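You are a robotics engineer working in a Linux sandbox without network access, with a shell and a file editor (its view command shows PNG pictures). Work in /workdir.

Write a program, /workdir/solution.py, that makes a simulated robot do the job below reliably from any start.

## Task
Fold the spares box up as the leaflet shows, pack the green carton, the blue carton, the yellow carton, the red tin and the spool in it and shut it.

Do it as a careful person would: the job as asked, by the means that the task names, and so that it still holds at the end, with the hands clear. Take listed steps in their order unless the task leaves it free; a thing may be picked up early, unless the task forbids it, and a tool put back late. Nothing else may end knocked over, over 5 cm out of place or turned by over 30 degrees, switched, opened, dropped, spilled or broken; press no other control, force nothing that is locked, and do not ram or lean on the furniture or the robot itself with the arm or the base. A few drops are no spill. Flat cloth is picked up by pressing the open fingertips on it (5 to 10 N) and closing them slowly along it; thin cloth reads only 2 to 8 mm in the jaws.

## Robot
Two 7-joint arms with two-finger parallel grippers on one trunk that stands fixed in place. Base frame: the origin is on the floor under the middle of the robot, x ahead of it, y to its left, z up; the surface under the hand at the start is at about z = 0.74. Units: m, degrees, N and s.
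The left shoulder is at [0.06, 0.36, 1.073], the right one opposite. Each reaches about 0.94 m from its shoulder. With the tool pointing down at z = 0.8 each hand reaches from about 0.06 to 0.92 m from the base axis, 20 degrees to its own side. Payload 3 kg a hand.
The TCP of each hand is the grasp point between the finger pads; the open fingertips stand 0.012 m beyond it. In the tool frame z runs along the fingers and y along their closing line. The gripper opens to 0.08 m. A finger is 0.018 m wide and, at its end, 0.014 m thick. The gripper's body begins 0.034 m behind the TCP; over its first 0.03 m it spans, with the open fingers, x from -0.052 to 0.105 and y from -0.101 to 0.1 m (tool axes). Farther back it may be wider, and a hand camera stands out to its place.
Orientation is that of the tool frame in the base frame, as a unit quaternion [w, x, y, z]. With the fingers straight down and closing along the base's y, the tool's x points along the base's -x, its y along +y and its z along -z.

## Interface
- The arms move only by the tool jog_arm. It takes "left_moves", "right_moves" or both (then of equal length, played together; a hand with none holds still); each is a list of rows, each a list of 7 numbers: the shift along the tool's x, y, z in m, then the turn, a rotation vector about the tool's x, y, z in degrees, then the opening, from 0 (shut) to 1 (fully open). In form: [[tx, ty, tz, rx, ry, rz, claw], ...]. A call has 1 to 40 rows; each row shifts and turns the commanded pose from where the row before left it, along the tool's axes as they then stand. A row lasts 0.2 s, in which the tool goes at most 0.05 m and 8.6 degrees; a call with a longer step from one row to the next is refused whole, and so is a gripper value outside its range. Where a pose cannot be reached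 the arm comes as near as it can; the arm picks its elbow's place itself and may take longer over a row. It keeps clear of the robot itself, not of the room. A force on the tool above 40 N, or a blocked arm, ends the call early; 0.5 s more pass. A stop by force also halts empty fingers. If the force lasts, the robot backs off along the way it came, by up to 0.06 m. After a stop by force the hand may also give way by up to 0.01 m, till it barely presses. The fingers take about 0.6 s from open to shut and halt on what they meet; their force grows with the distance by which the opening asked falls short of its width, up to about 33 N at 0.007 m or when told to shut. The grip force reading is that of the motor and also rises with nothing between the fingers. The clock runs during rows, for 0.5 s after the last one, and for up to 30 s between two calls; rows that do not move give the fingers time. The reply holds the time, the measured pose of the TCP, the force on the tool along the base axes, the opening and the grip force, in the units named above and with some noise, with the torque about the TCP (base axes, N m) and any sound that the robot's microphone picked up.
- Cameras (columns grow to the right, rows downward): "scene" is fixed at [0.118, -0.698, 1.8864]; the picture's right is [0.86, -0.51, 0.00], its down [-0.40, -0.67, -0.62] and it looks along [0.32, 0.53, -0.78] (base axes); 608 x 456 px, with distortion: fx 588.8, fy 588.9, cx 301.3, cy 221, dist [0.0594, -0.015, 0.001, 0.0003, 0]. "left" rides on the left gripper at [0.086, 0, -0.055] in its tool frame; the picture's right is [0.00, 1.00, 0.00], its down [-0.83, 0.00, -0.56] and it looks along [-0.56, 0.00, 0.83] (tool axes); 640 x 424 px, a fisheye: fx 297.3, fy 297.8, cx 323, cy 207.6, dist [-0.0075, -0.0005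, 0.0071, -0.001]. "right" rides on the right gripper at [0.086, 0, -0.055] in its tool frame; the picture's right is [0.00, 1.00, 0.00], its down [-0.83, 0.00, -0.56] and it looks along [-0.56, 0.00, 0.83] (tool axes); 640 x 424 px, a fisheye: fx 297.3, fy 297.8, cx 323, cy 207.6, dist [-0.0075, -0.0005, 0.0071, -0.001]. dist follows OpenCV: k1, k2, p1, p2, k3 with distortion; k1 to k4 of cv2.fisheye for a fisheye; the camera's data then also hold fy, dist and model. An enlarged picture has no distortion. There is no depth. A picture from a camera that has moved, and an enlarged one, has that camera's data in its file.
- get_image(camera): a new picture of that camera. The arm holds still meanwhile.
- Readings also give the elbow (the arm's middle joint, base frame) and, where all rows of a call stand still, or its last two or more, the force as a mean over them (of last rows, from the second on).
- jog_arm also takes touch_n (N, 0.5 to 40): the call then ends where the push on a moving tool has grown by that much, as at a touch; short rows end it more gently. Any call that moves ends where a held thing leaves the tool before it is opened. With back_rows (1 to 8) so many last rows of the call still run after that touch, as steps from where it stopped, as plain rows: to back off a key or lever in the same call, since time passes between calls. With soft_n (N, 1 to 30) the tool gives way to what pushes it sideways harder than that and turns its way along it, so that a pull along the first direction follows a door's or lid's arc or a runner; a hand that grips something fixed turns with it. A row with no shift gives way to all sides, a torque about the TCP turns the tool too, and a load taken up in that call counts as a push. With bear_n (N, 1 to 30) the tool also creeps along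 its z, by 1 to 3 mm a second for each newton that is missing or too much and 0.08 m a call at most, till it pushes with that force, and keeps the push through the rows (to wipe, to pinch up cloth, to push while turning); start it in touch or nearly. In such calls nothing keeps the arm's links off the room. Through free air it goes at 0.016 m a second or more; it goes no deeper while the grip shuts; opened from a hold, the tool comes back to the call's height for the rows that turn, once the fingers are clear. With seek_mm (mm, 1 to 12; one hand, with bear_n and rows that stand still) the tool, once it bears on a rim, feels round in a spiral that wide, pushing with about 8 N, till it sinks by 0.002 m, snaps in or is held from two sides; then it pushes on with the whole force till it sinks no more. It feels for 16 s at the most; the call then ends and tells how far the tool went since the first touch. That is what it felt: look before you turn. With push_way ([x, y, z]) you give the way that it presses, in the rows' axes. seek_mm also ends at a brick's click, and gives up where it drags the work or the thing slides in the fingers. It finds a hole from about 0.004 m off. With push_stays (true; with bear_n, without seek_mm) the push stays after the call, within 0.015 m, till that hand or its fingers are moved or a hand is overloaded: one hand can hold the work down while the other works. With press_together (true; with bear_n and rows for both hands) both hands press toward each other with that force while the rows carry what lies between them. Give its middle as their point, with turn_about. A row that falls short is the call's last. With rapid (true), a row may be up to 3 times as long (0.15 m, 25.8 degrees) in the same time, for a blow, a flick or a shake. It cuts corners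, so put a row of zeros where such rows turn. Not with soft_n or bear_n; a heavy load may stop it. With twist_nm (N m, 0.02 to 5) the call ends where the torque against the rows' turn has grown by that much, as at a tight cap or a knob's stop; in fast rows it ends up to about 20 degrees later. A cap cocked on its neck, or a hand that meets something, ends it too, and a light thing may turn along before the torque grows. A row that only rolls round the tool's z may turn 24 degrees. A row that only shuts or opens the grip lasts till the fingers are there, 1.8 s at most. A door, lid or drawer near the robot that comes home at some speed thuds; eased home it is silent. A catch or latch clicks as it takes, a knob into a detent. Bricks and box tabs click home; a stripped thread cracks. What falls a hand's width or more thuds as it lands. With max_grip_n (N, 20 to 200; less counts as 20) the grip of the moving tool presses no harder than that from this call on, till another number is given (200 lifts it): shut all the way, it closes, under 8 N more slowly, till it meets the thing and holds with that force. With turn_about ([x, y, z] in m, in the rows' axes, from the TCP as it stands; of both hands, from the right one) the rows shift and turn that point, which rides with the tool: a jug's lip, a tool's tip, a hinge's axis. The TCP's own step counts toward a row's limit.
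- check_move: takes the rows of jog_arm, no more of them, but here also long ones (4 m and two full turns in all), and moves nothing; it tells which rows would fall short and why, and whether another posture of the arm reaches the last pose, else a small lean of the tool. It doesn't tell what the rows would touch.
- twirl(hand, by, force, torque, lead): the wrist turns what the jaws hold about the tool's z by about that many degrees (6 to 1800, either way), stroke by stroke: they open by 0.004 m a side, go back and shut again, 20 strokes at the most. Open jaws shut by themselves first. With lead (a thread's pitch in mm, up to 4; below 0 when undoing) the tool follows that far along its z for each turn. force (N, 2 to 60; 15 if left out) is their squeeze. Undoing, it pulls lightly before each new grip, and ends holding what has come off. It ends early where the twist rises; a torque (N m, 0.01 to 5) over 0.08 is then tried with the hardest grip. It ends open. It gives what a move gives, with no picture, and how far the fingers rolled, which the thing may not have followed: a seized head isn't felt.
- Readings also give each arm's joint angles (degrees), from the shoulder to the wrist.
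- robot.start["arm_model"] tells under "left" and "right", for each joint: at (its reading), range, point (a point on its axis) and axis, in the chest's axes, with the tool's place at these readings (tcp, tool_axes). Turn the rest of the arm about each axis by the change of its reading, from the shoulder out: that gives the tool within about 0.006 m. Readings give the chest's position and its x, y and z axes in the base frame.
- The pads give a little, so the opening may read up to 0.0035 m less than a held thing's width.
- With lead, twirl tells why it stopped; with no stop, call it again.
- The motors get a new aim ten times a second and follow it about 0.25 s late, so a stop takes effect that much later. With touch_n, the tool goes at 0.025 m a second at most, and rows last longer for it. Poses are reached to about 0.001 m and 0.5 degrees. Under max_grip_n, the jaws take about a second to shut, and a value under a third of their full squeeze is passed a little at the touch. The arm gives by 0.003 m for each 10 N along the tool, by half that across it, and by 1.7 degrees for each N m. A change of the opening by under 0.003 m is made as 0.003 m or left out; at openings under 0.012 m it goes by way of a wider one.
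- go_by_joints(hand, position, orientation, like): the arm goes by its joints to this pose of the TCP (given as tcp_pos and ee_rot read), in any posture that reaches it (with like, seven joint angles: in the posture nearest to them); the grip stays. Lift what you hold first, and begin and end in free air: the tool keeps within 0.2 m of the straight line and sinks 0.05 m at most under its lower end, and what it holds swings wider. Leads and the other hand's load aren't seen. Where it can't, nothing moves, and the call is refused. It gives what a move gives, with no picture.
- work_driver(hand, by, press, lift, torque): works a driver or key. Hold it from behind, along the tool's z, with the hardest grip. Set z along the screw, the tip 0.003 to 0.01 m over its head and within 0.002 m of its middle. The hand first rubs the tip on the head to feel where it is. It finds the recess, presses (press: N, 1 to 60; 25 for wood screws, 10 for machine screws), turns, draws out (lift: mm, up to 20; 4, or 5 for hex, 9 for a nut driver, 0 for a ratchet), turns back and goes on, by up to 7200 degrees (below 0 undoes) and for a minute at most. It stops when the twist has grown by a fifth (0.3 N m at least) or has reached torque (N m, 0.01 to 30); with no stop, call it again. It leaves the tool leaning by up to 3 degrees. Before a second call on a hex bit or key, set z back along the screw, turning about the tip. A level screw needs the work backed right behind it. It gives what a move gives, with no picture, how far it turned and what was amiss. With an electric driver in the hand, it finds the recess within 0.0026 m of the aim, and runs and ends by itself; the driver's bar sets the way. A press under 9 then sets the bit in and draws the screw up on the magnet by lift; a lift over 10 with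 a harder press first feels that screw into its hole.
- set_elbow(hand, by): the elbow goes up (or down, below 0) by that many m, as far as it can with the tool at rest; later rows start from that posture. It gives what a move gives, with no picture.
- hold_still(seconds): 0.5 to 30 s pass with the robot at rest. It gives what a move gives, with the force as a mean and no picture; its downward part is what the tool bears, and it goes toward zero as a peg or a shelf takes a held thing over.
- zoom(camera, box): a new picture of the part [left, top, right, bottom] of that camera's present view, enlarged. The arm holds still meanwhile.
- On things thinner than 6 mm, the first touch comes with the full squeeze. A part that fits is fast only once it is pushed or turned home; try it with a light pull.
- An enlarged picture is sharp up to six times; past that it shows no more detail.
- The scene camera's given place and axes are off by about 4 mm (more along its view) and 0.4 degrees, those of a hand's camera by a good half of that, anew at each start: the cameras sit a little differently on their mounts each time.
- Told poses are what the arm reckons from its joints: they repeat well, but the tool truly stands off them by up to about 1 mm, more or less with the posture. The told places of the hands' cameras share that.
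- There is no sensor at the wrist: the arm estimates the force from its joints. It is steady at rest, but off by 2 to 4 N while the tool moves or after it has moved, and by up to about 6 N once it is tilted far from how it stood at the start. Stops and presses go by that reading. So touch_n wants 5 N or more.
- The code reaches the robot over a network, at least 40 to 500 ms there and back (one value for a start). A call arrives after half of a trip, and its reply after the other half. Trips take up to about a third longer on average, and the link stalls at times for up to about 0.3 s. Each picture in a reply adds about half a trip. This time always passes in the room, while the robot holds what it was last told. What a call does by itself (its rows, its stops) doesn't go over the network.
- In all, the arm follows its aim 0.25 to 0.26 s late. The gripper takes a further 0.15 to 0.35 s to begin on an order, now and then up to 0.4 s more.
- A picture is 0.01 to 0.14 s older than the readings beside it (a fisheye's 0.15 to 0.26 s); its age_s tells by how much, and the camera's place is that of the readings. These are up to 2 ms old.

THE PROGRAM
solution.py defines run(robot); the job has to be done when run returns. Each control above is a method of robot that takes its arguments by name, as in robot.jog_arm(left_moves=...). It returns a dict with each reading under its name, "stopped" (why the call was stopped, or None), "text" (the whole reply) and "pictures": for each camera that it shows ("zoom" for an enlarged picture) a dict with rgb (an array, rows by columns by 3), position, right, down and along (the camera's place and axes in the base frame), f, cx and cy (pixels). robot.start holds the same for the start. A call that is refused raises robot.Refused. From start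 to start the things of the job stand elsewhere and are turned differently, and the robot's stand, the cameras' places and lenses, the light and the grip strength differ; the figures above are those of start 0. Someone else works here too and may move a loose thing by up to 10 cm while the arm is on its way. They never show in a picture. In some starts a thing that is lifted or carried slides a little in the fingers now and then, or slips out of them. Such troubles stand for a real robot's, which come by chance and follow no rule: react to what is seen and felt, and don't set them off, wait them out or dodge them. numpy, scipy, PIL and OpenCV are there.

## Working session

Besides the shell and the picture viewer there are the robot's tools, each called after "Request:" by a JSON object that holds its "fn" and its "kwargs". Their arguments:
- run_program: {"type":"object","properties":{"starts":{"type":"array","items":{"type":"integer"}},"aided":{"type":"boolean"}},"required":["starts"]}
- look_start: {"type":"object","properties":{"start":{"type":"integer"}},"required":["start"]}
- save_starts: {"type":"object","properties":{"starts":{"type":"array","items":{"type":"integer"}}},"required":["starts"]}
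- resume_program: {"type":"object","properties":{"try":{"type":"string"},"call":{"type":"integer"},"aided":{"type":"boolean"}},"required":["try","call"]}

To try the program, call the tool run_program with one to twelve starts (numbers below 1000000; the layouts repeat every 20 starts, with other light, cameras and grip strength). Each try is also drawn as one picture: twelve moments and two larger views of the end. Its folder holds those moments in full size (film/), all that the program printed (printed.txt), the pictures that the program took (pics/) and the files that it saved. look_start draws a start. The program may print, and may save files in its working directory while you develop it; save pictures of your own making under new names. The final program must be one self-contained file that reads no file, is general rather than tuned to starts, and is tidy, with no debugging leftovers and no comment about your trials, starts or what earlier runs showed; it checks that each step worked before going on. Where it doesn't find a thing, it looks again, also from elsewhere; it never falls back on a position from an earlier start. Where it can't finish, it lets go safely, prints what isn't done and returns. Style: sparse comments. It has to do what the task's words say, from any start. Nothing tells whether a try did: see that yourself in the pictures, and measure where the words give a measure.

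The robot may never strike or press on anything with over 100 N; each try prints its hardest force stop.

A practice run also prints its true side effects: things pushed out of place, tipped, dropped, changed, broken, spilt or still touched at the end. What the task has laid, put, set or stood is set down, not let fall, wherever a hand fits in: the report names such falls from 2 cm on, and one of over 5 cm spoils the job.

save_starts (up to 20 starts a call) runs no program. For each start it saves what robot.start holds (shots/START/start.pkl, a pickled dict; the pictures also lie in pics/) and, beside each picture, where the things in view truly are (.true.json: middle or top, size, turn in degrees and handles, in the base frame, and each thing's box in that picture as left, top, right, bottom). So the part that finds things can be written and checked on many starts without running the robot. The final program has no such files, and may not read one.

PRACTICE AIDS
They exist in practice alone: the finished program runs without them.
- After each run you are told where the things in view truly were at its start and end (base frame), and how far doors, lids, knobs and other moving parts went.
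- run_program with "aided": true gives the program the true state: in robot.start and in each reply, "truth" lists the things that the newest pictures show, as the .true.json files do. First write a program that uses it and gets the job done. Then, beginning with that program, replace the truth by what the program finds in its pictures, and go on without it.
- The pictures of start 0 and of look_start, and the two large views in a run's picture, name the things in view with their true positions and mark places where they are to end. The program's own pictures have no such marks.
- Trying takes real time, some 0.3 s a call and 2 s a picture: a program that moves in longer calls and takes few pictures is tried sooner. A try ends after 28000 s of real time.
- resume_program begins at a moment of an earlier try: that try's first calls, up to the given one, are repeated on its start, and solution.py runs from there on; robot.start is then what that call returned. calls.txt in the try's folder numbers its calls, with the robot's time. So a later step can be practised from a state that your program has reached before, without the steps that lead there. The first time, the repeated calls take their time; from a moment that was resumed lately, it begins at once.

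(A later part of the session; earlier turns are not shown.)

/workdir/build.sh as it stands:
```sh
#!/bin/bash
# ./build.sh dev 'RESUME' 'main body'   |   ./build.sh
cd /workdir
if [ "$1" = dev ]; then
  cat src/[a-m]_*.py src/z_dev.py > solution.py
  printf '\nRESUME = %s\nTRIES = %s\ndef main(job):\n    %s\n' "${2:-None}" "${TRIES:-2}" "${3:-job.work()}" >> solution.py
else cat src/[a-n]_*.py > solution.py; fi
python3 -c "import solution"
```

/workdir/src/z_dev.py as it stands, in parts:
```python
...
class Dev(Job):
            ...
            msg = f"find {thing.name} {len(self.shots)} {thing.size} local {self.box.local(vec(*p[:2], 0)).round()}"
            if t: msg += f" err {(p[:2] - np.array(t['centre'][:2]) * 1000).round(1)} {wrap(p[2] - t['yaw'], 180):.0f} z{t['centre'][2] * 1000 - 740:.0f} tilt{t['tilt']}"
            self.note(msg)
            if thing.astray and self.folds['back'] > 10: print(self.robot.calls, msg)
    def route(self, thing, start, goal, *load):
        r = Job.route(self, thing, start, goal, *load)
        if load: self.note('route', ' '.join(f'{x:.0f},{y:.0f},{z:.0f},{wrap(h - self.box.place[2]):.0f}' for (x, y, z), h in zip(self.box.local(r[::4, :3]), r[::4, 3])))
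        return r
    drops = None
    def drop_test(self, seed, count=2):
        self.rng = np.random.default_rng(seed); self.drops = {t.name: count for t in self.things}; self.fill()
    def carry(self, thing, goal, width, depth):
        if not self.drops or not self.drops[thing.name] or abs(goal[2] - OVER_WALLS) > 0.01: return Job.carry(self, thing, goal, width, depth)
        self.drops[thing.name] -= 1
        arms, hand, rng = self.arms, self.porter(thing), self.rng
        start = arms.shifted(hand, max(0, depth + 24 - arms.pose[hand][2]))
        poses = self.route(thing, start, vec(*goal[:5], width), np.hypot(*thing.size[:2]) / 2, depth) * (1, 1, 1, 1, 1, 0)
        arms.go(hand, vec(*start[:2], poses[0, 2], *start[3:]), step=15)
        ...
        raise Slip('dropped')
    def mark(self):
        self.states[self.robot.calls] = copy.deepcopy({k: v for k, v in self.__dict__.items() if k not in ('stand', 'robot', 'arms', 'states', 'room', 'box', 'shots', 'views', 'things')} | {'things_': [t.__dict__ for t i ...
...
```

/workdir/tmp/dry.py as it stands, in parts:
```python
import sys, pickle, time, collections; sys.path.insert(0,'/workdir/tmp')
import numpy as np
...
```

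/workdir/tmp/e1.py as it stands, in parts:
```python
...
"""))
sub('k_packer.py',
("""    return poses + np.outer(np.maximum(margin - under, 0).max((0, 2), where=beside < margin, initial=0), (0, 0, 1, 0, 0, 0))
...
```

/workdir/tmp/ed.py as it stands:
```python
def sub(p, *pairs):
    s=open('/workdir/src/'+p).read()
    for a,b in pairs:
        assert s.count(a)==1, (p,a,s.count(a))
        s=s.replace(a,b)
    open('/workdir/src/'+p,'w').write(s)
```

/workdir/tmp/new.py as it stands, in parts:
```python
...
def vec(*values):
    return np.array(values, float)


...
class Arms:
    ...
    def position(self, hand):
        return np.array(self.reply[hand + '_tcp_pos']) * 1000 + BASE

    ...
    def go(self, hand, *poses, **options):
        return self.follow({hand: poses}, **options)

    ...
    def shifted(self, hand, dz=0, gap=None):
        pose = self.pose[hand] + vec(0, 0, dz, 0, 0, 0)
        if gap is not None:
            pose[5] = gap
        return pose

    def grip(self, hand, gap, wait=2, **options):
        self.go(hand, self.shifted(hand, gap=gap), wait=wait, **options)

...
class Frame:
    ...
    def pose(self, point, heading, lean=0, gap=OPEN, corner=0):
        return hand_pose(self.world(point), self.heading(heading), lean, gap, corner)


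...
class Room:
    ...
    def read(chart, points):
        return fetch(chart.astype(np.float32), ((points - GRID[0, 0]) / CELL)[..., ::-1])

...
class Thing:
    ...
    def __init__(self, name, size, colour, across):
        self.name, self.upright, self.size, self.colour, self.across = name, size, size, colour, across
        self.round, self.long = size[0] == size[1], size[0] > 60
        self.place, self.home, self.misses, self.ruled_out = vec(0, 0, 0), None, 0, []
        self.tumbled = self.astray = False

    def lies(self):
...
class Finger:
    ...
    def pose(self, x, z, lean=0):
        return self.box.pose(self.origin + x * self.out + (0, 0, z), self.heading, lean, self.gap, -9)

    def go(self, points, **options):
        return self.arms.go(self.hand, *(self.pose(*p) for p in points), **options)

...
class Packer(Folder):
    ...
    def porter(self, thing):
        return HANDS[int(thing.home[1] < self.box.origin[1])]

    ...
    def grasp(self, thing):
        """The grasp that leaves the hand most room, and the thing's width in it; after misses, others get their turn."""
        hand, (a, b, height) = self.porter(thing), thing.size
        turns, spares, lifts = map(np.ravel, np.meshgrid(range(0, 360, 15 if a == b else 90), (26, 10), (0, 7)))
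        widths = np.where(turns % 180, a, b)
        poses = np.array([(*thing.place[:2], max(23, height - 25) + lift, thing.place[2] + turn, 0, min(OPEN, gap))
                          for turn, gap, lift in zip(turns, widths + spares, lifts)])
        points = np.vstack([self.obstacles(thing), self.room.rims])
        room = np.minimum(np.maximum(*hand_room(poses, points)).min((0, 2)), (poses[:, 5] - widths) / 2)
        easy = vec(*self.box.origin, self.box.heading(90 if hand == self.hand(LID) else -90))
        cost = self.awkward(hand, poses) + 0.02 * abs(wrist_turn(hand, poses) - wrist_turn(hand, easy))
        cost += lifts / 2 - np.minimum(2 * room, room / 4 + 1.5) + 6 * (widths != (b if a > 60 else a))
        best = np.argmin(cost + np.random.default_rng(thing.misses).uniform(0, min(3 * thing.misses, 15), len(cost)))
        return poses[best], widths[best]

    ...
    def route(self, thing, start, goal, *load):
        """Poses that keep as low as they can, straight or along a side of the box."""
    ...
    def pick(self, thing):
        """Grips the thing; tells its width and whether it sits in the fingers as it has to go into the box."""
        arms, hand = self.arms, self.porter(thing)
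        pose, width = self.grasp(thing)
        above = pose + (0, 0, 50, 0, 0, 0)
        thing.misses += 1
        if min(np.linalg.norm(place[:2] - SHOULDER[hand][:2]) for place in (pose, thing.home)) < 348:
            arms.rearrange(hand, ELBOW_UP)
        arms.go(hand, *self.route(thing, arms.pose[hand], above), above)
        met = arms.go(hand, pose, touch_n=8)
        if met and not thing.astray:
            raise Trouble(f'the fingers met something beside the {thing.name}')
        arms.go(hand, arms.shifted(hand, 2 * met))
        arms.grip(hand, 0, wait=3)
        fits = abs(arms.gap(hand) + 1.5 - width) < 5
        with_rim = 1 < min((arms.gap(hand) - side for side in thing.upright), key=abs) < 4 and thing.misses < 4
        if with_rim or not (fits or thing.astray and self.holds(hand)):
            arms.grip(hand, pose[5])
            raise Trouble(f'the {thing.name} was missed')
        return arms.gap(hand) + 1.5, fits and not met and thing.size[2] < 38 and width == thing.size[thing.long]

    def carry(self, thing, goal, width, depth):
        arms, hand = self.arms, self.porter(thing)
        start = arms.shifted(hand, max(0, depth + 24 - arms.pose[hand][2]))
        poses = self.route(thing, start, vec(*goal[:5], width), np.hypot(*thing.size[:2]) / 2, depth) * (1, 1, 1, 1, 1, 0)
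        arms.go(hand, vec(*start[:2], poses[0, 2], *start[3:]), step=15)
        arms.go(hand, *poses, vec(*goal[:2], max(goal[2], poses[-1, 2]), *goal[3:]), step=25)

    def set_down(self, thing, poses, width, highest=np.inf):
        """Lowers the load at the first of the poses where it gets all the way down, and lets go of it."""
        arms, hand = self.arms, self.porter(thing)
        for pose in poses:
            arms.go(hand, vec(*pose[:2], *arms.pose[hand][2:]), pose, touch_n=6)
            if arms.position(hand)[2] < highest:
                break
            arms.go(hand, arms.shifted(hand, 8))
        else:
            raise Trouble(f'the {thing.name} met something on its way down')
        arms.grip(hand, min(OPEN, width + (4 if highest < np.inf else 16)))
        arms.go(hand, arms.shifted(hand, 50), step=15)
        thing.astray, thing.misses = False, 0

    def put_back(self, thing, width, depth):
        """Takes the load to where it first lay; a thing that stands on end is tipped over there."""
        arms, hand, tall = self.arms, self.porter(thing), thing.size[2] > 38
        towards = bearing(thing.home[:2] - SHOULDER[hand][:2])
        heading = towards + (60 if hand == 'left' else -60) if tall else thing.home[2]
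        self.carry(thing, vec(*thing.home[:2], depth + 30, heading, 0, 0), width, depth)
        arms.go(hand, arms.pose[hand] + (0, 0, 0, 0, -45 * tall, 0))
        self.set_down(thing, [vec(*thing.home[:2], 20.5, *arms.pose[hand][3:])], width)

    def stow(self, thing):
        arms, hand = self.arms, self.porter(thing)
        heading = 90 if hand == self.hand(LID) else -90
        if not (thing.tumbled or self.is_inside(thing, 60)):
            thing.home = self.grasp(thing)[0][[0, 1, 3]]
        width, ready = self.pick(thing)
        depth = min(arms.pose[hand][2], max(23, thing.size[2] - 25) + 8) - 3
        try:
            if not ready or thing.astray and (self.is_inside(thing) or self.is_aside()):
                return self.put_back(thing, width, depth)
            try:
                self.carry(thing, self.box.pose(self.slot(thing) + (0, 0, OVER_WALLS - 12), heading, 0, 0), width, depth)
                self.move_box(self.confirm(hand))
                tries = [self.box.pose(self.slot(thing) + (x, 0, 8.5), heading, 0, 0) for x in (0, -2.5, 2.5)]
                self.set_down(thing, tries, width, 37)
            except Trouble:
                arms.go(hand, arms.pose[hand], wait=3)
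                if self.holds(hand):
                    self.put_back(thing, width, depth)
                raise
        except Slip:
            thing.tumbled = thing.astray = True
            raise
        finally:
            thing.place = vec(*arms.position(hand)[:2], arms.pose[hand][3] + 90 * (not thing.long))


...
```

```bash
cd /workdir
python3 - <<'E'
import sys; sys.path.insert(0,'/workdir/tmp')
from ed import sub
sub('f_things.py',("        self.tumbled = self.astray = False\n","        self.tumbled = self.astray = self.by_rim = False\n"))
sub('k_packer.py',
("        cost += lifts / 2 - np.minimum(2 * room, room / 4 + 1.5) + 6 * (widths != (b if a > 60 else a))\n",
 "        cost += lifts * (-2.5 if thing.by_rim else 0.5) - np.minimum(2 * room, room / 4 + 1.5)\n        cost += 6 * (widths != (b if a > 60 else a))\n"),
("""        met = arms.go(hand, pose, touch_n=8)
        if met and not thing.astray:
""","""        met, low = arms.go(hand, pose, touch_n=8), pose[2] < 25
        thing.by_rim = low and met and arms.position(hand)[2] < 30
        if met and not thing.astray:
"""),
("< 4 and thing.misses < 4\n","< 4 and (low or thing.misses < 4)\n"),
("""            arms.grip(hand, pose[5])
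            raise""","""            thing.by_rim = low and with_rim
            arms.grip(hand, pose[5])
            raise"""),
("""    def carry(self, thing, goal, width, depth):
        arms, hand = self.arms, self.porter(thing)
        start = arms.shifted(hand, max(0, depth + 24 - arms.pose[hand][2]))
        poses = self.route(thing, start, vec(*goal[:5], width), np.hypot(*thing.size[:2]) / 2, depth) * (1, 1, 1, 1, 1, 0)
""","""    def carry(self, thing, goal, width):
        \"\"\"Keeps so high that the load clears rims and walls even if it slides down to the fingertips.\"\"\"
        arms, hand, depth = self.arms, self.porter(thing), thing.size[2] + 12
        start, goal = (vec(*pose[:2], max(pose[2], depth + 26), *pose[3:]) for pose in (arms.pose[hand], goal))
        poses = self.route(thing, start, vec(*goal[:5], width), np.hypot(*thing.size[:2]) / 2, depth) * (1, 1, 1, 1, 1, 0)
"""),
("        thing.astray, thing.misses = False, 0\n","        thing.astray, thing.by_rim, thing.misses = False, False, 0\n"),
("    def put_back(self, thing, width, depth):","    def put_back(self, thing, width):"),
("vec(*thing.home[:2], depth + 30, heading, 0, 0), width, depth)","vec(*thing.home[:2], 0, heading, 0, 0), width)"),
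("        depth = min(arms.pose[hand][2], max(23, thing.size[2] - 25) + 8) - 3\n",""),
("                return self.put_back(thing, width, depth)","                return self.put_back(thing, width)"),
("heading, 0, 0), width, depth)\n                self.move_box","heading, 0, 0), width)\n                self.move_box"),
("                    self.put_back(thing, width, depth)","                    self.put_back(thing, width)"))
import re
s=open('/workdir/src/z_dev.py').read()
a,b=s.index("    drops = None\n"),s.index("    def mark(self):")
s=s[:a]+"    drops = None\n"+s[b:]
open('/workdir/src/z_dev.py','w').write(s)
E
sed -n '/def pick/,$p' src/k_packer.py; ./build.sh; cp solution.py tmp/new.py; cat tmp/dry.py | head -40
```

```text
    def pick(self, thing):
        """Grips the thing; tells its width and whether it sits in the fingers as it has to go into the box."""
        arms, hand = self.arms, self.porter(thing)
        pose, width = self.grasp(thing)
        above = pose + (0, 0, 50, 0, 0, 0)
        thing.misses += 1
        if min(np.linalg.norm(place[:2] - SHOULDER[hand][:2]) for place in (pose, thing.home)) < 348:
            arms.rearrange(hand, ELBOW_UP)
        arms.go(hand, *self.route(thing, arms.pose[hand], above), above)
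        met, low = arms.go(hand, pose, touch_n=8), pose[2] < 25
        thing.by_rim = low and met and arms.position(hand)[2] < 30
        if met and not thing.astray:
            raise Trouble(f'the fingers met something beside the {thing.name}')
        arms.go(hand, arms.shifted(hand, 2 * met))
        arms.grip(hand, 0, wait=3)
        fits = abs(arms.gap(hand) + 1.5 - width) < 5
        with_rim = 1 < min((arms.gap(hand) - side for side in thing.upright), key=abs) < 4 and (low or thing.misses < 4)
        if with_rim or not (fits or thing.astray and self.holds(hand)):
            thing.by_rim = low and with_rim
            arms.grip(hand, pose[5])
            raise Trouble(f'the {thing.name} was missed')
        return arms.gap(hand) + 1.5, fits and not met and thing.size[2] < 38 and width == thing.size[thing.long]

    def carry(self, thing, goal, width):
        """Keeps so high that the load clears rims and walls even if it slides down to the fingertips."""
        arms, hand, depth = self.arms, self.porter(thing), thing.size[2] + 12
        start, goal = (vec(*pose[:2], max(pose[2], depth + 26), *pose[3:]) for pose in (arms.pose[hand], goal))
        poses = self.route(thing, start, vec(*goal[:5], width), np.hypot(*thing.size[:2]) / 2, depth) * (1, 1, 1, 1, 1, 0)
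        arms.go(hand, vec(*start[:2], poses[0, 2], *start[3:]), step=15)
        arms.go(hand, *poses, vec(*goal[:2], max(goal[2], poses[-1, 2]), *goal[3:]), step=25)

    def set_down(self, thing, poses, width, highest=np.inf):
        """Lowers the load at the first of the poses where it gets all the way down, and lets go of it."""
        arms, hand = self.arms, self.porter(thing)
        for pose in poses:
            arms.go(hand, vec(*pose[:2], *arms.pose[hand][2:]), pose, touch_n=6)
            if arms.position(hand)[2] < highest:
                break
            arms.go(hand, arms.shifted(hand, 8))
        else:
            raise Trouble(f'the {thing.name} met something on its way down')
        arms.grip(hand, min(OPEN, width + (4 if highest < np.inf else 16)))
        arms.go(hand, arms.shifted(hand, 50), step=15)
        thing.astray, thing.by_rim, thing.misses = False, False, 0

    def put_back(self, thing, width):
        """Takes the load to where it first lay; a thing that stands on end is tipped over there."""
        arms, hand, tall = self.arms, self.porter(thing), thing.size[2] > 38
        towards = bearing(thing.home[:2] - SHOULDER[hand][:2])
        heading = towards + (60 if hand == 'left' else -60) if tall else thing.home[2]
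        self.carry(thing, vec(*thing.home[:2], 0, heading, 0, 0), width)
        arms.go(hand, arms.pose[hand] + (0, 0, 0, 0, -45 * tall, 0))
        self.set_down(thing, [vec(*thing.home[:2], 20.5, *arms.pose[hand][3:])], width)

    def stow(self, thing):
        arms, hand = self.arms, self.porter(thing)
        heading = 90 if hand == self.hand(LID) else -90
        if not (thing.tumbled or self.is_inside(thing, 60)):
            thing.home = self.grasp(thing)[0][[0, 1, 3]]
        width, ready = self.pick(thing)
        try:
            if not ready or thing.astray and (self.is_inside(thing) or self.is_aside()):
                return self.put_back(thing, width)
            try:
                self.carry(thing, self.box.pose(self.slot(thing) + (0, 0, OVER_WALLS - 12), heading, 0, 0), width)
                self.move_box(self.confirm(hand))
                tries = [self.box.pose(self.slot(thing) + (x, 0, 8.5), heading, 0, 0) for x in (0, -2.5, 2.5)]
                self.set_down(thing, tries, width, 37)
            except Trouble:
                arms.go(hand, arms.pose[hand], wait=3)
                if self.holds(hand):
                    self.put_back(thing, width)
                raise
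        except Slip:
            thing.tumbled = thing.astray = True
            raise
        finally:
            thing.place = vec(*arms.position(hand)[:2], arms.pose[hand][3] + 90 * (not thing.long))
import sys, pickle, time, collections; sys.path.insert(0,'/workdir/tmp')
import numpy as np
from dv import load
G=load('a_base','b_model','c_view','d_fit','e_room','f_things','g_plan','h_eyes','j_folder','k_packer','m_job'); globals().update(G)
START=pickle.load(open('/workdir/shots/0/start.pkl','rb')); CH=np.array([0,0,1.073]); I4=np.eye(4)
class Chain:
    def __init__(s,m):
        a=np.array(m['axis']); a/=np.linalg.norm(a,axis=1)[:,None]; p=np.array(m['point'])+CH; s.at=np.array(m['at']); s.rg=np.array(m['range']); s.rg[3,0]=30
        s.A=np.zeros((7,4,4))
        for i in range(7):
            x,y,z=a[i]; K=np.array([[0,-z,y],[z,0,-x],[-y,x,0]]); s.A[i,:3,:3]=K; s.A[i,:3,3]=-K@p[i]
        s.B=s.A@s.A; s.ap=np.zeros((7,4,2)); s.ap[:,:3,0]=a; s.ap[:,:3,1]=p; s.ap[:,3,1]=1
        s.T0=np.eye(4); s.T0[:3,:3]=Rotation.from_matrix(np.array(m['tool_axes']).T).as_matrix(); s.T0[:3,3]=np.array(m['tcp'])+CH
    def fk(s,q):
        d=np.radians(q-s.at)[:,None,None]; T=I4+np.sin(d)*s.A+(1-np.cos(d))*s.B
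        for i in range(1,7): T[i]=T[i-1]@T[i]
        ap=T@s.ap; return T[6]@s.T0, ap[:,:3,0], ap[:,:3,1]
    def step(s,q,p,R,like=None):
        T,a,o=s.fk(q); r=T[:3,3]-o; E=R@T[:3,:3].T
        e=np.array([*(p-T[:3,3]),(E[2,1]-E[1,2])/2,(E[0,2]-E[2,0])/2,(E[1,0]-E[0,1])/2])
        J=np.vstack([(a[:,[1,2,0]]*r[:,[2,0,1]]-a[:,[2,0,1]]*r[:,[1,2,0]]).T,a.T])
        z=0*q if like is None else np.radians(like-q)*0.5
        dq=z+J.T@np.linalg.solve(J@J.T+2e-5*np.eye(6),e-J@z); dq*=min(1,0.25/(abs(dq).max()+1e-9))
        return np.clip(q+np.degrees(dq),s.rg[:,0],s.rg[:,1]), abs(e[:3]).max()+0.2*abs(e[3:]).max(), dq
    def swing(s,q):
        T,a,o=s.fk(q); S=o[0]; u=o[4]-S; u/=np.linalg.norm(u); up=vec(0,0,1)-u[2]*u; up/=np.linalg.norm(up); side=np.cross(up,u)*np.sign(S[1]); e=o[3]-S
        return np.degrees(np.arctan2(e@side,e@up))
    def posture(s,T,psi):
        """joints for this pose with the elbow swung outward by psi"""
        q=s.at*0+(0,10,0,120,0,50,0); d=T[:3,3]-s.ap[0,:3,1]; q[0]=bearing(d)*s.ap[0,2,0]
        T0=s.fk(q)[0]; turn=bearing(T[:3,0])-bearing(T0[:3,0]); q[6]=wrap(turn*np.sign(s.fk(q)[1][6,2])+45)-45
        for k in range(8): q,e,dq=s.step(q,T[:3,3],T[:3,:3])
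        for k in range(30):
            miss=psi-s.swing(q)
            if abs(miss)<1: break
            T_,a,o=s.fk(q); J=np.vstack([np.cross(a,T_[:3,3]-o).T,a.T]); n=np.linalg.svd(J)[2][-1]; g=s.swing(q+n)-psi+miss
            q=q+n*np.clip(miss/g,-15,15)
            for _ in range(2): q,e,dq=s.step(q,T[:3,3],T[:3,:3])
        return q
    def batch(s,Q):
```

```bash
cd /workdir && TRIES=6 ./build.sh dev "('110_start140',647)" "job.arms.pose['left'][5]=0; pick=job.pick; job.stand=job.box
    job.pick=lambda t: (29.1, True)
    try: job.stow(job.things[4])
    except Trouble as e: print('first', e); job.withdraw()
    job.pick=pick; job.fill(); job.shut()"
```

```text
(no output)
```

Request:
{"fn": "resume_program", "kwargs": {"try": "110_start140", "call": 647, "aided": true}}

```text
start 140: the program ran to its end; ended at 1079 s after 16 calls; force stops 0; side effects: green carton was let fall 3 cm into its place; picture: runs/114_start140/film.png
truly, at the start (base frame, m): spares box middle [0.517, 0.03, 0.741], turned 162.0 degrees; green carton middle [0.551, 0.456, 0.757], turned 53.0 degrees; spares box inside top [0.517, 0.028, 0.743], turned 162.0 degrees; blue carton middle [0.615, 0.408, 0.757], turned 53.0 degrees; yellow carton middle [0.675, 0.363, 0.756], turned 53.0 degrees; red tin middle [0.447, -0.359, 0.755], turned 88.0 degrees; spool middle [0.547, -0.362, 0.756], turned 88.0 degrees; spares box inner wall middle [0.561, 0.163, 0.741], turned to -0.0 degrees (shut 90.0, open 0.0); grey spares tray middle [0.611, 0.411, 0.747], turned 53.0 degrees; spares box wall top middle [0.553, 0.14, 0.741], turned to -0.0 degrees (shut 90.0, open 0.0); spares box left lid wing middle [0.56, -0.172, 0.741], turned to 0.0 degrees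 (shut 90.0, open 0.0); spares box front wall middle [0.546, 0.116, 0.741], turned to -0.0 degrees (shut 90.0, open 0.0); spares box left back ear middle [0.597, -0.091, 0.741], turned to 0.0 degrees (shut 90.0, open 0.0); spares box right front ear middle [0.439, 0.153, 0.741], turned to -0.0 degrees (shut 90.0, open 0.0); spares box lid middle [0.462, -0.138, 0.741], turned to -0.0 degrees (shut 90.0, open 0.0); spares box lid flap middle [0.437, -0.215, 0.741], turned to 0.0 degrees (shut 90.0, open 0.0)
truly, at the end (base frame, m): spares box middle [0.557, 0.072, 0.741], turned 151.0 degrees; green carton middle [0.554, 0.415, 0.757], turned 56.0 degrees; spares box inside top [0.557, 0.071, 0.743], turned 151.0 degrees; blue carton middle [0.505, 0.059, 0.756], turned -30.0 degrees; yellow carton middle [0.574, 0.017, 0.755], turned -29.0 degrees; red tin middle [0.537, 0.116, 0.754], turned 113.0 degrees; spool middle [0.607, 0.078, 0.755], turned 128.0 degrees; spares box lid flap middle [0.46, -0.101, 0.87], turned to 50.7 degrees (shut 90.0, open 0.0); spares box lid middle [0.484, -0.06, 0.811], turned to 1.8 degrees (shut 90.0, open 0.0); spares box left lid wing middle [0.564, -0.095, 0.825], turned to 88.6 degrees (shut 90.0, open 0.0); spares box right lid wing middle [0.412, -0.01, 0.825], turned to 88.9 degrees (shut 90.0, open 0.0); spares box wall top middle [0.59, 0.13, 0.785], turned to 87.8 degrees (shut 90.0, open 0.0); spares box inner wall middle [0.588, 0.126, 0.764], turned to 91.2 degrees (shut 90.0, open 0.0); spares box front wall middle [0.591, 0.133, 0.763], turned to 89.3 degrees (shut 90.0, open 0.0); spares box left side middle [0.638, 0.027, 0.763], turned to 88.9 degrees (shut 90.0, open 0.0); spares box right side middle [0.477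, 0.117, 0.763], turned to 88.9 degrees (shut 90.0, open 0.0)
truly, parts that move: spares box inner wall turns from 90 (shut) to 0 (open) degrees: -0 at the start, -0 to 91.2 on the way, 91.2 at the end; spares box wall top turns from 90 (shut) to 0 (open) degrees: -0 at the start, -0 to 87.8 on the way, 87.8 at the end; spares box left lid wing turns from 90 (shut) to 0 (open) degrees: 0 at the start, 0 to 88.6 on the way, 88.6 at the end; spares box front wall turns from 90 (shut) to 0 (open) degrees: -0 at the start, -0 to 89.3 on the way, 89.3 at the end; spares box left back ear turns from 90 (shut) to 0 (open) degrees: 0 at the start, 0 to 84.2 on the way, 84.2 at the end; spares box right front ear turns from 90 (shut) to 0 (open) degrees: -0 at the start, -0 to -0 on the way, -0 at the end; spares box lid turns from 90 (shut) to 0 (open) degrees: -0 at the start, -0 to 1.8 on the way, 1.8 at the end; spares box lid flap turns from 90 (shut) to 0 (open) degrees: 0 at the start, 0 to 50.7 on the way, 50.7 at the end
first stopped in row 5 (left hand): the held thing left the tool; the commanded pose is now the measured one
  at call 650
CRASH TypeError('Spy.__getattr__.<locals>.call() takes 0 positional arguments but 1 was given') [('_reconstruct', 260), ('deepcopy', 137), ('_deepcopy_dict', 222), ('deepcopy', 144)]
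```

```bash
cd /workdir && ls && cat build.sh && wc -l src/*.py && cat src/k_packer.py
```

```text
build.sh
kin.py
lib0.py
lib1.py
lib2.py
old
pics
runs
shots
solution.py
src
start0
tmp
#!/bin/bash
# ./build.sh dev 'RESUME' 'main body'   |   ./build.sh
cd /workdir
if [ "$1" = dev ]; then
  cat src/[a-m]_*.py src/z_dev.py > solution.py
  printf '\nRESUME = %s\nTRIES = %s\ndef main(job):\n    %s\n' "${2:-None}" "${TRIES:-2}" "${3:-job.work()}" >> solution.py
else cat src/[a-n]_*.py > solution.py; fi
python3 -c "import solution"
  288 src/a_base.py
  109 src/b_model.py
   49 src/c_view.py
  229 src/d_fit.py
   43 src/e_room.py
  105 src/f_things.py
  104 src/g_plan.py
  108 src/h_eyes.py
  371 src/j_folder.py
  243 src/k_packer.py
  117 src/m_job.py
   13 src/n_main.py
  130 src/z_dev.py
 1909 total


OVER_WALLS = 78.
LID_UP = (-90, 70, 240)


def hand_room(poses, points, length=9, depth=12):
    """For the parts of an upright hand with its load: how far each point lies beside them, and how far under them."""
    offset, half = points - poses[:, None, :3], poses[:, 5:] / 2
    x, y = (dot(offset[..., :2], unit(poses[:, 3:4] + turn)) for turn in (0, 90))
    parts = ((0, length, half + 14, -depth), (0, 9, half + 25, 12), (0, 20, 103, 34), (30, 82, 30, 44), (0, 55, 55, 100))
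    return (np.array([np.maximum(abs(x - middle) - along, abs(y) - across) for middle, along, across, _ in parts]),
            np.array([bottom - offset[..., 2] for *_, bottom in parts]))


def raised(poses, points, margin, *load):
    """The poses, lifted as far as they must be to pass over the points."""
    beside, under = hand_room(poses, points, *load)
    lifts = np.maximum(margin - under, 0).max((0, 2), where=beside < margin, initial=0)
    return poses + np.outer(lifts, (0, 0, 1, 0, 0, 0))


class Packer(Folder):
    """The hand work on the things."""

    def porter(self, thing):
        return HANDS[int(thing.home[1] < self.box.origin[1])]

    def slot(self, thing):
        """Cartons and round things make two rows, with the long carton between them."""
        row = self.box.mirror * (-1 if thing.round else 1)
        return vec(thing.across, 2.5 + row * (2 if thing.long else 52.5 - thing.upright[1] / 2), 0)

    def is_packed(self, thing):
        """Until the long carton is in, the others have to leave its lane free."""
        x, y, _ = self.box.local(vec(*thing.place[:2], 0)) - self.slot(thing)
        if thing.astray or thing.size[2] > 38:
            return False
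        if thing.long or self.is_packed(self.things[-1]):
            return np.hypot(x, y) < 14
        return abs(x) < 4 and abs(y) < 6 and (thing.round or abs(wrap(thing.place[2] - self.box.place[2], 180)) < 8)

    def is_aside(self):
        """Whether the box has left the place where it is packed."""
        ends = (0, -WALL_Y, 0), (0, LID_Y, 0)
        return abs(self.box.world(ends) - self.stand.world(ends)).max() > 35

    def obstacles(self, thing):
        points = np.vstack([self.box.world(box_edges(self.folds)), *(other.outline() for other in self.others(thing))])
        return points[points[:, 2] > 8]

    def lid_top(self):
        return box_edges(self.folds)[:, 2].max()

    def awkward(self, hand, poses):
        """How far each upright pose is from being in easy reach and clear of tall things."""
        hull = placed(HAND_HULL, poses[:, [0, 1, 3]], 1)
        room = self.room.read(self.room.tall, hull[..., :2]) + 0.3 * (poses[:, 2:3] - hull[..., 2])
        margins = room.min(1) - 12, slack(hand, poses[:, :3], vec(0, 0, -1)) - 8, 135 - abs(wrist_turn(hand, poses))
        return np.maximum(np.negative(margins), 0).sum(0)

    def grasp(self, thing):
        """The grasp that leaves the hand most room, and the thing's width in it; after misses, others get their turn."""
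        hand, (a, b, height) = self.porter(thing), thing.size
        turns, spares, lifts = map(np.ravel, np.meshgrid(range(0, 360, 15 if a == b else 90), (26, 10), (0, 7)))
        widths = np.where(turns % 180, a, b)
        poses = np.array([(*thing.place[:2], max(23, height - 25) + lift, thing.place[2] + turn, 0, min(OPEN, gap))
                          for turn, gap, lift in zip(turns, widths + spares, lifts)])
        points = np.vstack([self.obstacles(thing), self.room.rims])
        room = np.minimum(np.maximum(*hand_room(poses, points)).min((0, 2)), (poses[:, 5] - widths) / 2)
        easy = vec(*self.box.origin, self.box.heading(90 if hand == self.hand(LID) else -90))
        cost = self.awkward(hand, poses) + 0.02 * abs(wrist_turn(hand, poses) - wrist_turn(hand, easy))
        cost += lifts * (-2.5 if thing.by_rim else 0.5) - np.minimum(2 * room, room / 4 + 1.5)
        cost += 6 * (widths != (b if a > 60 else a))
        best = np.argmin(cost + np.random.default_rng(thing.misses).uniform(0, min(3 * thing.misses, 15), len(cost)))
        return poses[best], widths[best]

    def hover(self, thing, height, aside=0):
        """A pose from which the camera looks straight down on the thing, or from beside its glare."""
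        hand, easy = self.porter(thing), self.grasp(thing)[0]
        poses = np.array([(*thing.place[:2] - (69 - aside) * unit(h), height, h, 0, OPEN) for h in range(0, 360, 15)])
        poses = raised(poses, self.obstacles(thing), 30)
        cost = self.awkward(hand, poses - 55 * np.pad(unit(poses[:, 3]), ((0, 0), (0, 4)))) + self.awkward(hand, poses)
        cost += 0.1 * (poses[:, 2] + abs(wrist_turn(hand, poses) - wrist_turn(hand, easy)))
        return poses[np.argmin(cost)] + (0, 0, 0, 0, -15, 0)

    def route(self, thing, start, goal, *load):
        """Poses that keep as low as they can, straight or along a side of the box."""
        hand, points = self.porter(thing), self.obstacles(thing)
        ys = [np.clip(self.box.local(pose[:3])[1], -110, 290) for pose in (start, goal)]
        detours = [[self.box.pose((x, y, 0), heading) for y in ys]
                   for x in (-210, -160, -125, 160) for heading in range(0, 360, 90)]
        routes = []
        for stops in [[]] + detours:
            stops = np.array([unwound(hand, start, stop) for stop in (start, *stops, goal)])
            stops[:, 2], stops[:, 4:] = min(start[2], goal[2]), (0, goal[5])
            counts = np.linalg.norm(np.diff(stops, axis=0) * (1, 1, 0, 3, 0, 0), axis=1).astype(int) // 20 + 1
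            poses = np.vstack([np.linspace(*leg, endpoint=False) for leg in zip(stops, stops[1:], counts)] + [stops[-1]])
            poses = raised(poses, points, 11, *load)
            poses[:, 2] = ndimage.maximum_filter1d(poses[:, 2], 3)
            risk = 8 * (self.awkward(hand, poses) + 2) ** 2 + 12 * np.maximum(80 - self.room.support(poses), 0)
            routes.append((np.sum(risk + poses[:, 2] ** 2 / 90), poses))
        return min(routes, key=lambda route: route[0])[1]

    def uncover(self, thing):
        """Slides the box away from a thing that lies under its lid or close to a wall; tells whether it did."""
        edges = self.box.world(box_edges(self.folds))
        room = min(np.linalg.norm(edges[:, :2] - thing.place[:2], axis=1) - 0.35 * edges[:, 2])
        goal = room < 15 and not self.is_inside(thing, 10) and place_away(self.room, thing.place, self.box, self.folds)
        if goal:
            thing.tumbled = thing.astray = True
            self.slide(goal)
            self.look(LID_UP)
        return bool(goal)

    def search_round(self, thing):
        views = self.overview(540, 260, 340, 10) + self.overview()
        self.arms.park(self.hand(FRONT))
        under_lid = self.views_from({self.hand(LID): self.box.pose((0, 290, 200), 90)})
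        self.search_table(views + under_lid, [thing])
        self.uncover(thing)

    def find(self, thing):
        """Looks down on a thing; where it is gone, looks round from higher up."""
        arms, hand, aside, thing.ruled_out = self.arms, self.porter(thing), 0, []
        for attempt in range(7):
            across = max(-SIDE[hand] * place[1] for place in (thing.place, self.box.place))
            arms.park(other_hand(hand), out=np.clip(330 + across, 430, 650))
            with suppress(Trouble):  # a view from short of that pose may do
                arms.fly({hand: self.hover(thing, 110, aside)}, self.lid_top() + 35, wait=2)
            was = thing.place
            if self.spot_near(thing, [self.snap(hand)], 130):
                if np.linalg.norm(thing.place[:2] - was[:2]) < (12 if thing.tumbled else 40) and not self.uncover(thing):
                    return
                continue
            thing.tumbled |= attempt > 1
            thing.ruled_out += [was] * bool(aside)
            if attempt or not self.spot_near(thing, self.views_from({hand: self.hover(thing, 260)}), 240):
                self.search_round(thing)
            aside = 45 * (not aside and np.linalg.norm(thing.place[:2] - was[:2]) < 25)
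        thing.misses += 5
        raise Trouble(f'the {thing.name} was not found')

    def holds(self, hand):
        return self.arms.gap(hand) > 15 > self.arms.pose[hand][5]

    def draw_clear(self, thing):
        """Draws a thing by its top out of a corner where no finger fits beside it, while the box is held down."""
        arms, place = self.arms, self.box.local(vec(*thing.place[:2], 0)) + (0, 0, thing.size[2] + CARD)
        role = FRONT if place[0] > 0 else LID
        hand, way = self.hand(role), -20 * np.sign(place) * (1, 1, 0)

        def at(height):
            return self.box.pose(place + (0, 0, height), 180 * role, 20, 0, 9)

        thing.misses += 1
        for each in HANDS:
            arms.park(each)
        self.hold(1 - role, (-96 * cos(180 * role), -10, 42), 180 - 180 * role, 20, 16, 0, at(110))
        arms.go(hand, at(25))
        arms.go(hand, at(-6), touch_n=5)
        arms.go(hand, arms.pose[hand] + (*(self.box.axes @ way)[:2], -0.5, 0, 0, 0), step=3, wait=2)
        self.let_go(role)
        self.let_go(1 - role)

    def pick(self, thing):
        """Grips the thing; tells its width and whether it sits in the fingers as it has to go into the box."""
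        arms, hand = self.arms, self.porter(thing)
        pose, width = self.grasp(thing)
        above = pose + (0, 0, 50, 0, 0, 0)
        thing.misses += 1
        if min(np.linalg.norm(place[:2] - SHOULDER[hand][:2]) for place in (pose, thing.home)) < 348:
            arms.rearrange(hand, ELBOW_UP)
        arms.go(hand, *self.route(thing, arms.pose[hand], above), above)
        met, low = arms.go(hand, pose, touch_n=8), pose[2] < 25
        thing.by_rim = low and met and arms.position(hand)[2] < 30
        if met and not thing.astray:
            raise Trouble(f'the fingers met something beside the {thing.name}')
        arms.go(hand, arms.shifted(hand, 2 * met))
        arms.grip(hand, 0, wait=3)
        fits = abs(arms.gap(hand) + 1.5 - width) < 5
        with_rim = 1 < min((arms.gap(hand) - side for side in thing.upright), key=abs) < 4 and (low or thing.misses < 4)
        if with_rim or not (fits or thing.astray and self.holds(hand)):
            thing.by_rim = low and with_rim
            arms.grip(hand, pose[5])
            raise Trouble(f'the {thing.name} was missed')
        return arms.gap(hand) + 1.5, fits and not met and thing.size[2] < 38 and width == thing.size[thing.long]

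    def carry(self, thing, goal, width):
        """Keeps so high that the load clears rims and walls even if it slides down to the fingertips."""
        arms, hand, depth = self.arms, self.porter(thing), thing.size[2] + 12
        start, goal = (vec(*pose[:2], max(pose[2], depth + 26), *pose[3:]) for pose in (arms.pose[hand], goal))
        poses = self.route(thing, start, vec(*goal[:5], width), np.hypot(*thing.size[:2]) / 2, depth) * (1, 1, 1, 1, 1, 0)
        arms.go(hand, vec(*start[:2], poses[0, 2], *start[3:]), step=15)
        arms.go(hand, *poses, vec(*goal[:2], max(goal[2], poses[-1, 2]), *goal[3:]), step=25)

    def set_down(self, thing, poses, width, highest=np.inf):
        """Lowers the load at the first of the poses where it gets all the way down, and lets go of it."""
        arms, hand = self.arms, self.porter(thing)
        for pose in poses:
            arms.go(hand, vec(*pose[:2], *arms.pose[hand][2:]), pose, touch_n=6)
            if arms.position(hand)[2] < highest:
                break
            arms.go(hand, arms.shifted(hand, 8))
        else:
            raise Trouble(f'the {thing.name} met something on its way down')
        arms.grip(hand, min(OPEN, width + (4 if highest < np.inf else 16)))
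        arms.go(hand, arms.shifted(hand, 50), step=15)
        thing.astray, thing.by_rim, thing.misses = False, False, 0

    def put_back(self, thing, width):
        """Takes the load to where it first lay; a thing that stands on end is tipped over there."""
        arms, hand, tall = self.arms, self.porter(thing), thing.size[2] > 38
        towards = bearing(thing.home[:2] - SHOULDER[hand][:2])
        heading = towards + (60 if hand == 'left' else -60) if tall else thing.home[2]
        self.carry(thing, vec(*thing.home[:2], 0, heading, 0, 0), width)
        arms.go(hand, arms.pose[hand] + (0, 0, 0, 0, -45 * tall, 0))
        self.set_down(thing, [vec(*thing.home[:2], 20.5, *arms.pose[hand][3:])], width)

    def stow(self, thing):
        arms, hand = self.arms, self.porter(thing)
        heading = 90 if hand == self.hand(LID) else -90
        if not (thing.tumbled or self.is_inside(thing, 60)):
            thing.home = self.grasp(thing)[0][[0, 1, 3]]
        width, ready = self.pick(thing)
        try:
            if not ready or thing.astray and (self.is_inside(thing) or self.is_aside()):
                return self.put_back(thing, width)
            try:
                self.carry(thing, self.box.pose(self.slot(thing) + (0, 0, OVER_WALLS - 12), heading, 0, 0), width)
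                self.move_box(self.confirm(hand))
                tries = [self.box.pose(self.slot(thing) + (x, 0, 8.5), heading, 0, 0) for x in (0, -2.5, 2.5)]
                self.set_down(thing, tries, width, 37)
            except Trouble:
                arms.go(hand, arms.pose[hand], wait=3)
                if self.holds(hand):
                    self.put_back(thing, width)
                raise
        except Slip:
            thing.tumbled = thing.astray = True
            raise
        finally:
            thing.place = vec(*arms.position(hand)[:2], arms.pose[hand][3] + 90 * (not thing.long))
```

```bash
cd /workdir && diff old/final_v3.py <(cat src/[a-n]_*.py) | head -150
```

```text
761c761
<         self.tumbled = self.astray = False
---
>         self.tumbled = self.astray = self.by_rim = False
1479c1479,1480
<         cost += lifts / 2 - np.minimum(2 * room, room / 4 + 1.5) + 6 * (widths != (b if a > 60 else a))
---
>         cost += lifts * (-2.5 if thing.by_rim else 0.5) - np.minimum(2 * room, room / 4 + 1.5)
>         cost += 6 * (widths != (b if a > 60 else a))
1580c1581,1582
<         met = arms.go(hand, pose, touch_n=8)
---
>         met, low = arms.go(hand, pose, touch_n=8), pose[2] < 25
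>         thing.by_rim = low and met and arms.position(hand)[2] < 30
1586c1588
<         with_rim = 1 < min((arms.gap(hand) - side for side in thing.upright), key=abs) < 4 and thing.misses < 4
---
>         with_rim = 1 < min((arms.gap(hand) - side for side in thing.upright), key=abs) < 4 and (low or thing.misses < 4)
1587a1590
>             thing.by_rim = low and with_rim
1592,1594c1595,1598
<     def carry(self, thing, goal, width, depth):
<         arms, hand = self.arms, self.porter(thing)
<         start = arms.shifted(hand, max(0, depth + 24 - arms.pose[hand][2]))
---
>     def carry(self, thing, goal, width):
>         """Keeps so high that the load clears rims and walls even if it slides down to the fingertips."""
>         arms, hand, depth = self.arms, self.porter(thing), thing.size[2] + 12
>         start, goal = (vec(*pose[:2], max(pose[2], depth + 26), *pose[3:]) for pose in (arms.pose[hand], goal))
1611c1615
<         thing.astray, thing.misses = False, 0
---
>         thing.astray, thing.by_rim, thing.misses = False, False, 0
1613c1617
<     def put_back(self, thing, width, depth):
---
>     def put_back(self, thing, width):
1618c1622
<         self.carry(thing, vec(*thing.home[:2], depth + 30, heading, 0, 0), width, depth)
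---
>         self.carry(thing, vec(*thing.home[:2], 0, heading, 0, 0), width)
1628d1631
<         depth = min(arms.pose[hand][2], max(23, thing.size[2] - 25) + 8) - 3
1631c1634
<                 return self.put_back(thing, width, depth)
---
>                 return self.put_back(thing, width)
1633c1636
<                 self.carry(thing, self.box.pose(self.slot(thing) + (0, 0, OVER_WALLS - 12), heading, 0, 0), width, depth)
---
>                 self.carry(thing, self.box.pose(self.slot(thing) + (0, 0, OVER_WALLS - 12), heading, 0, 0), width)
1640c1643
<                     self.put_back(thing, width, depth)
---
>                     self.put_back(thing, width)
```

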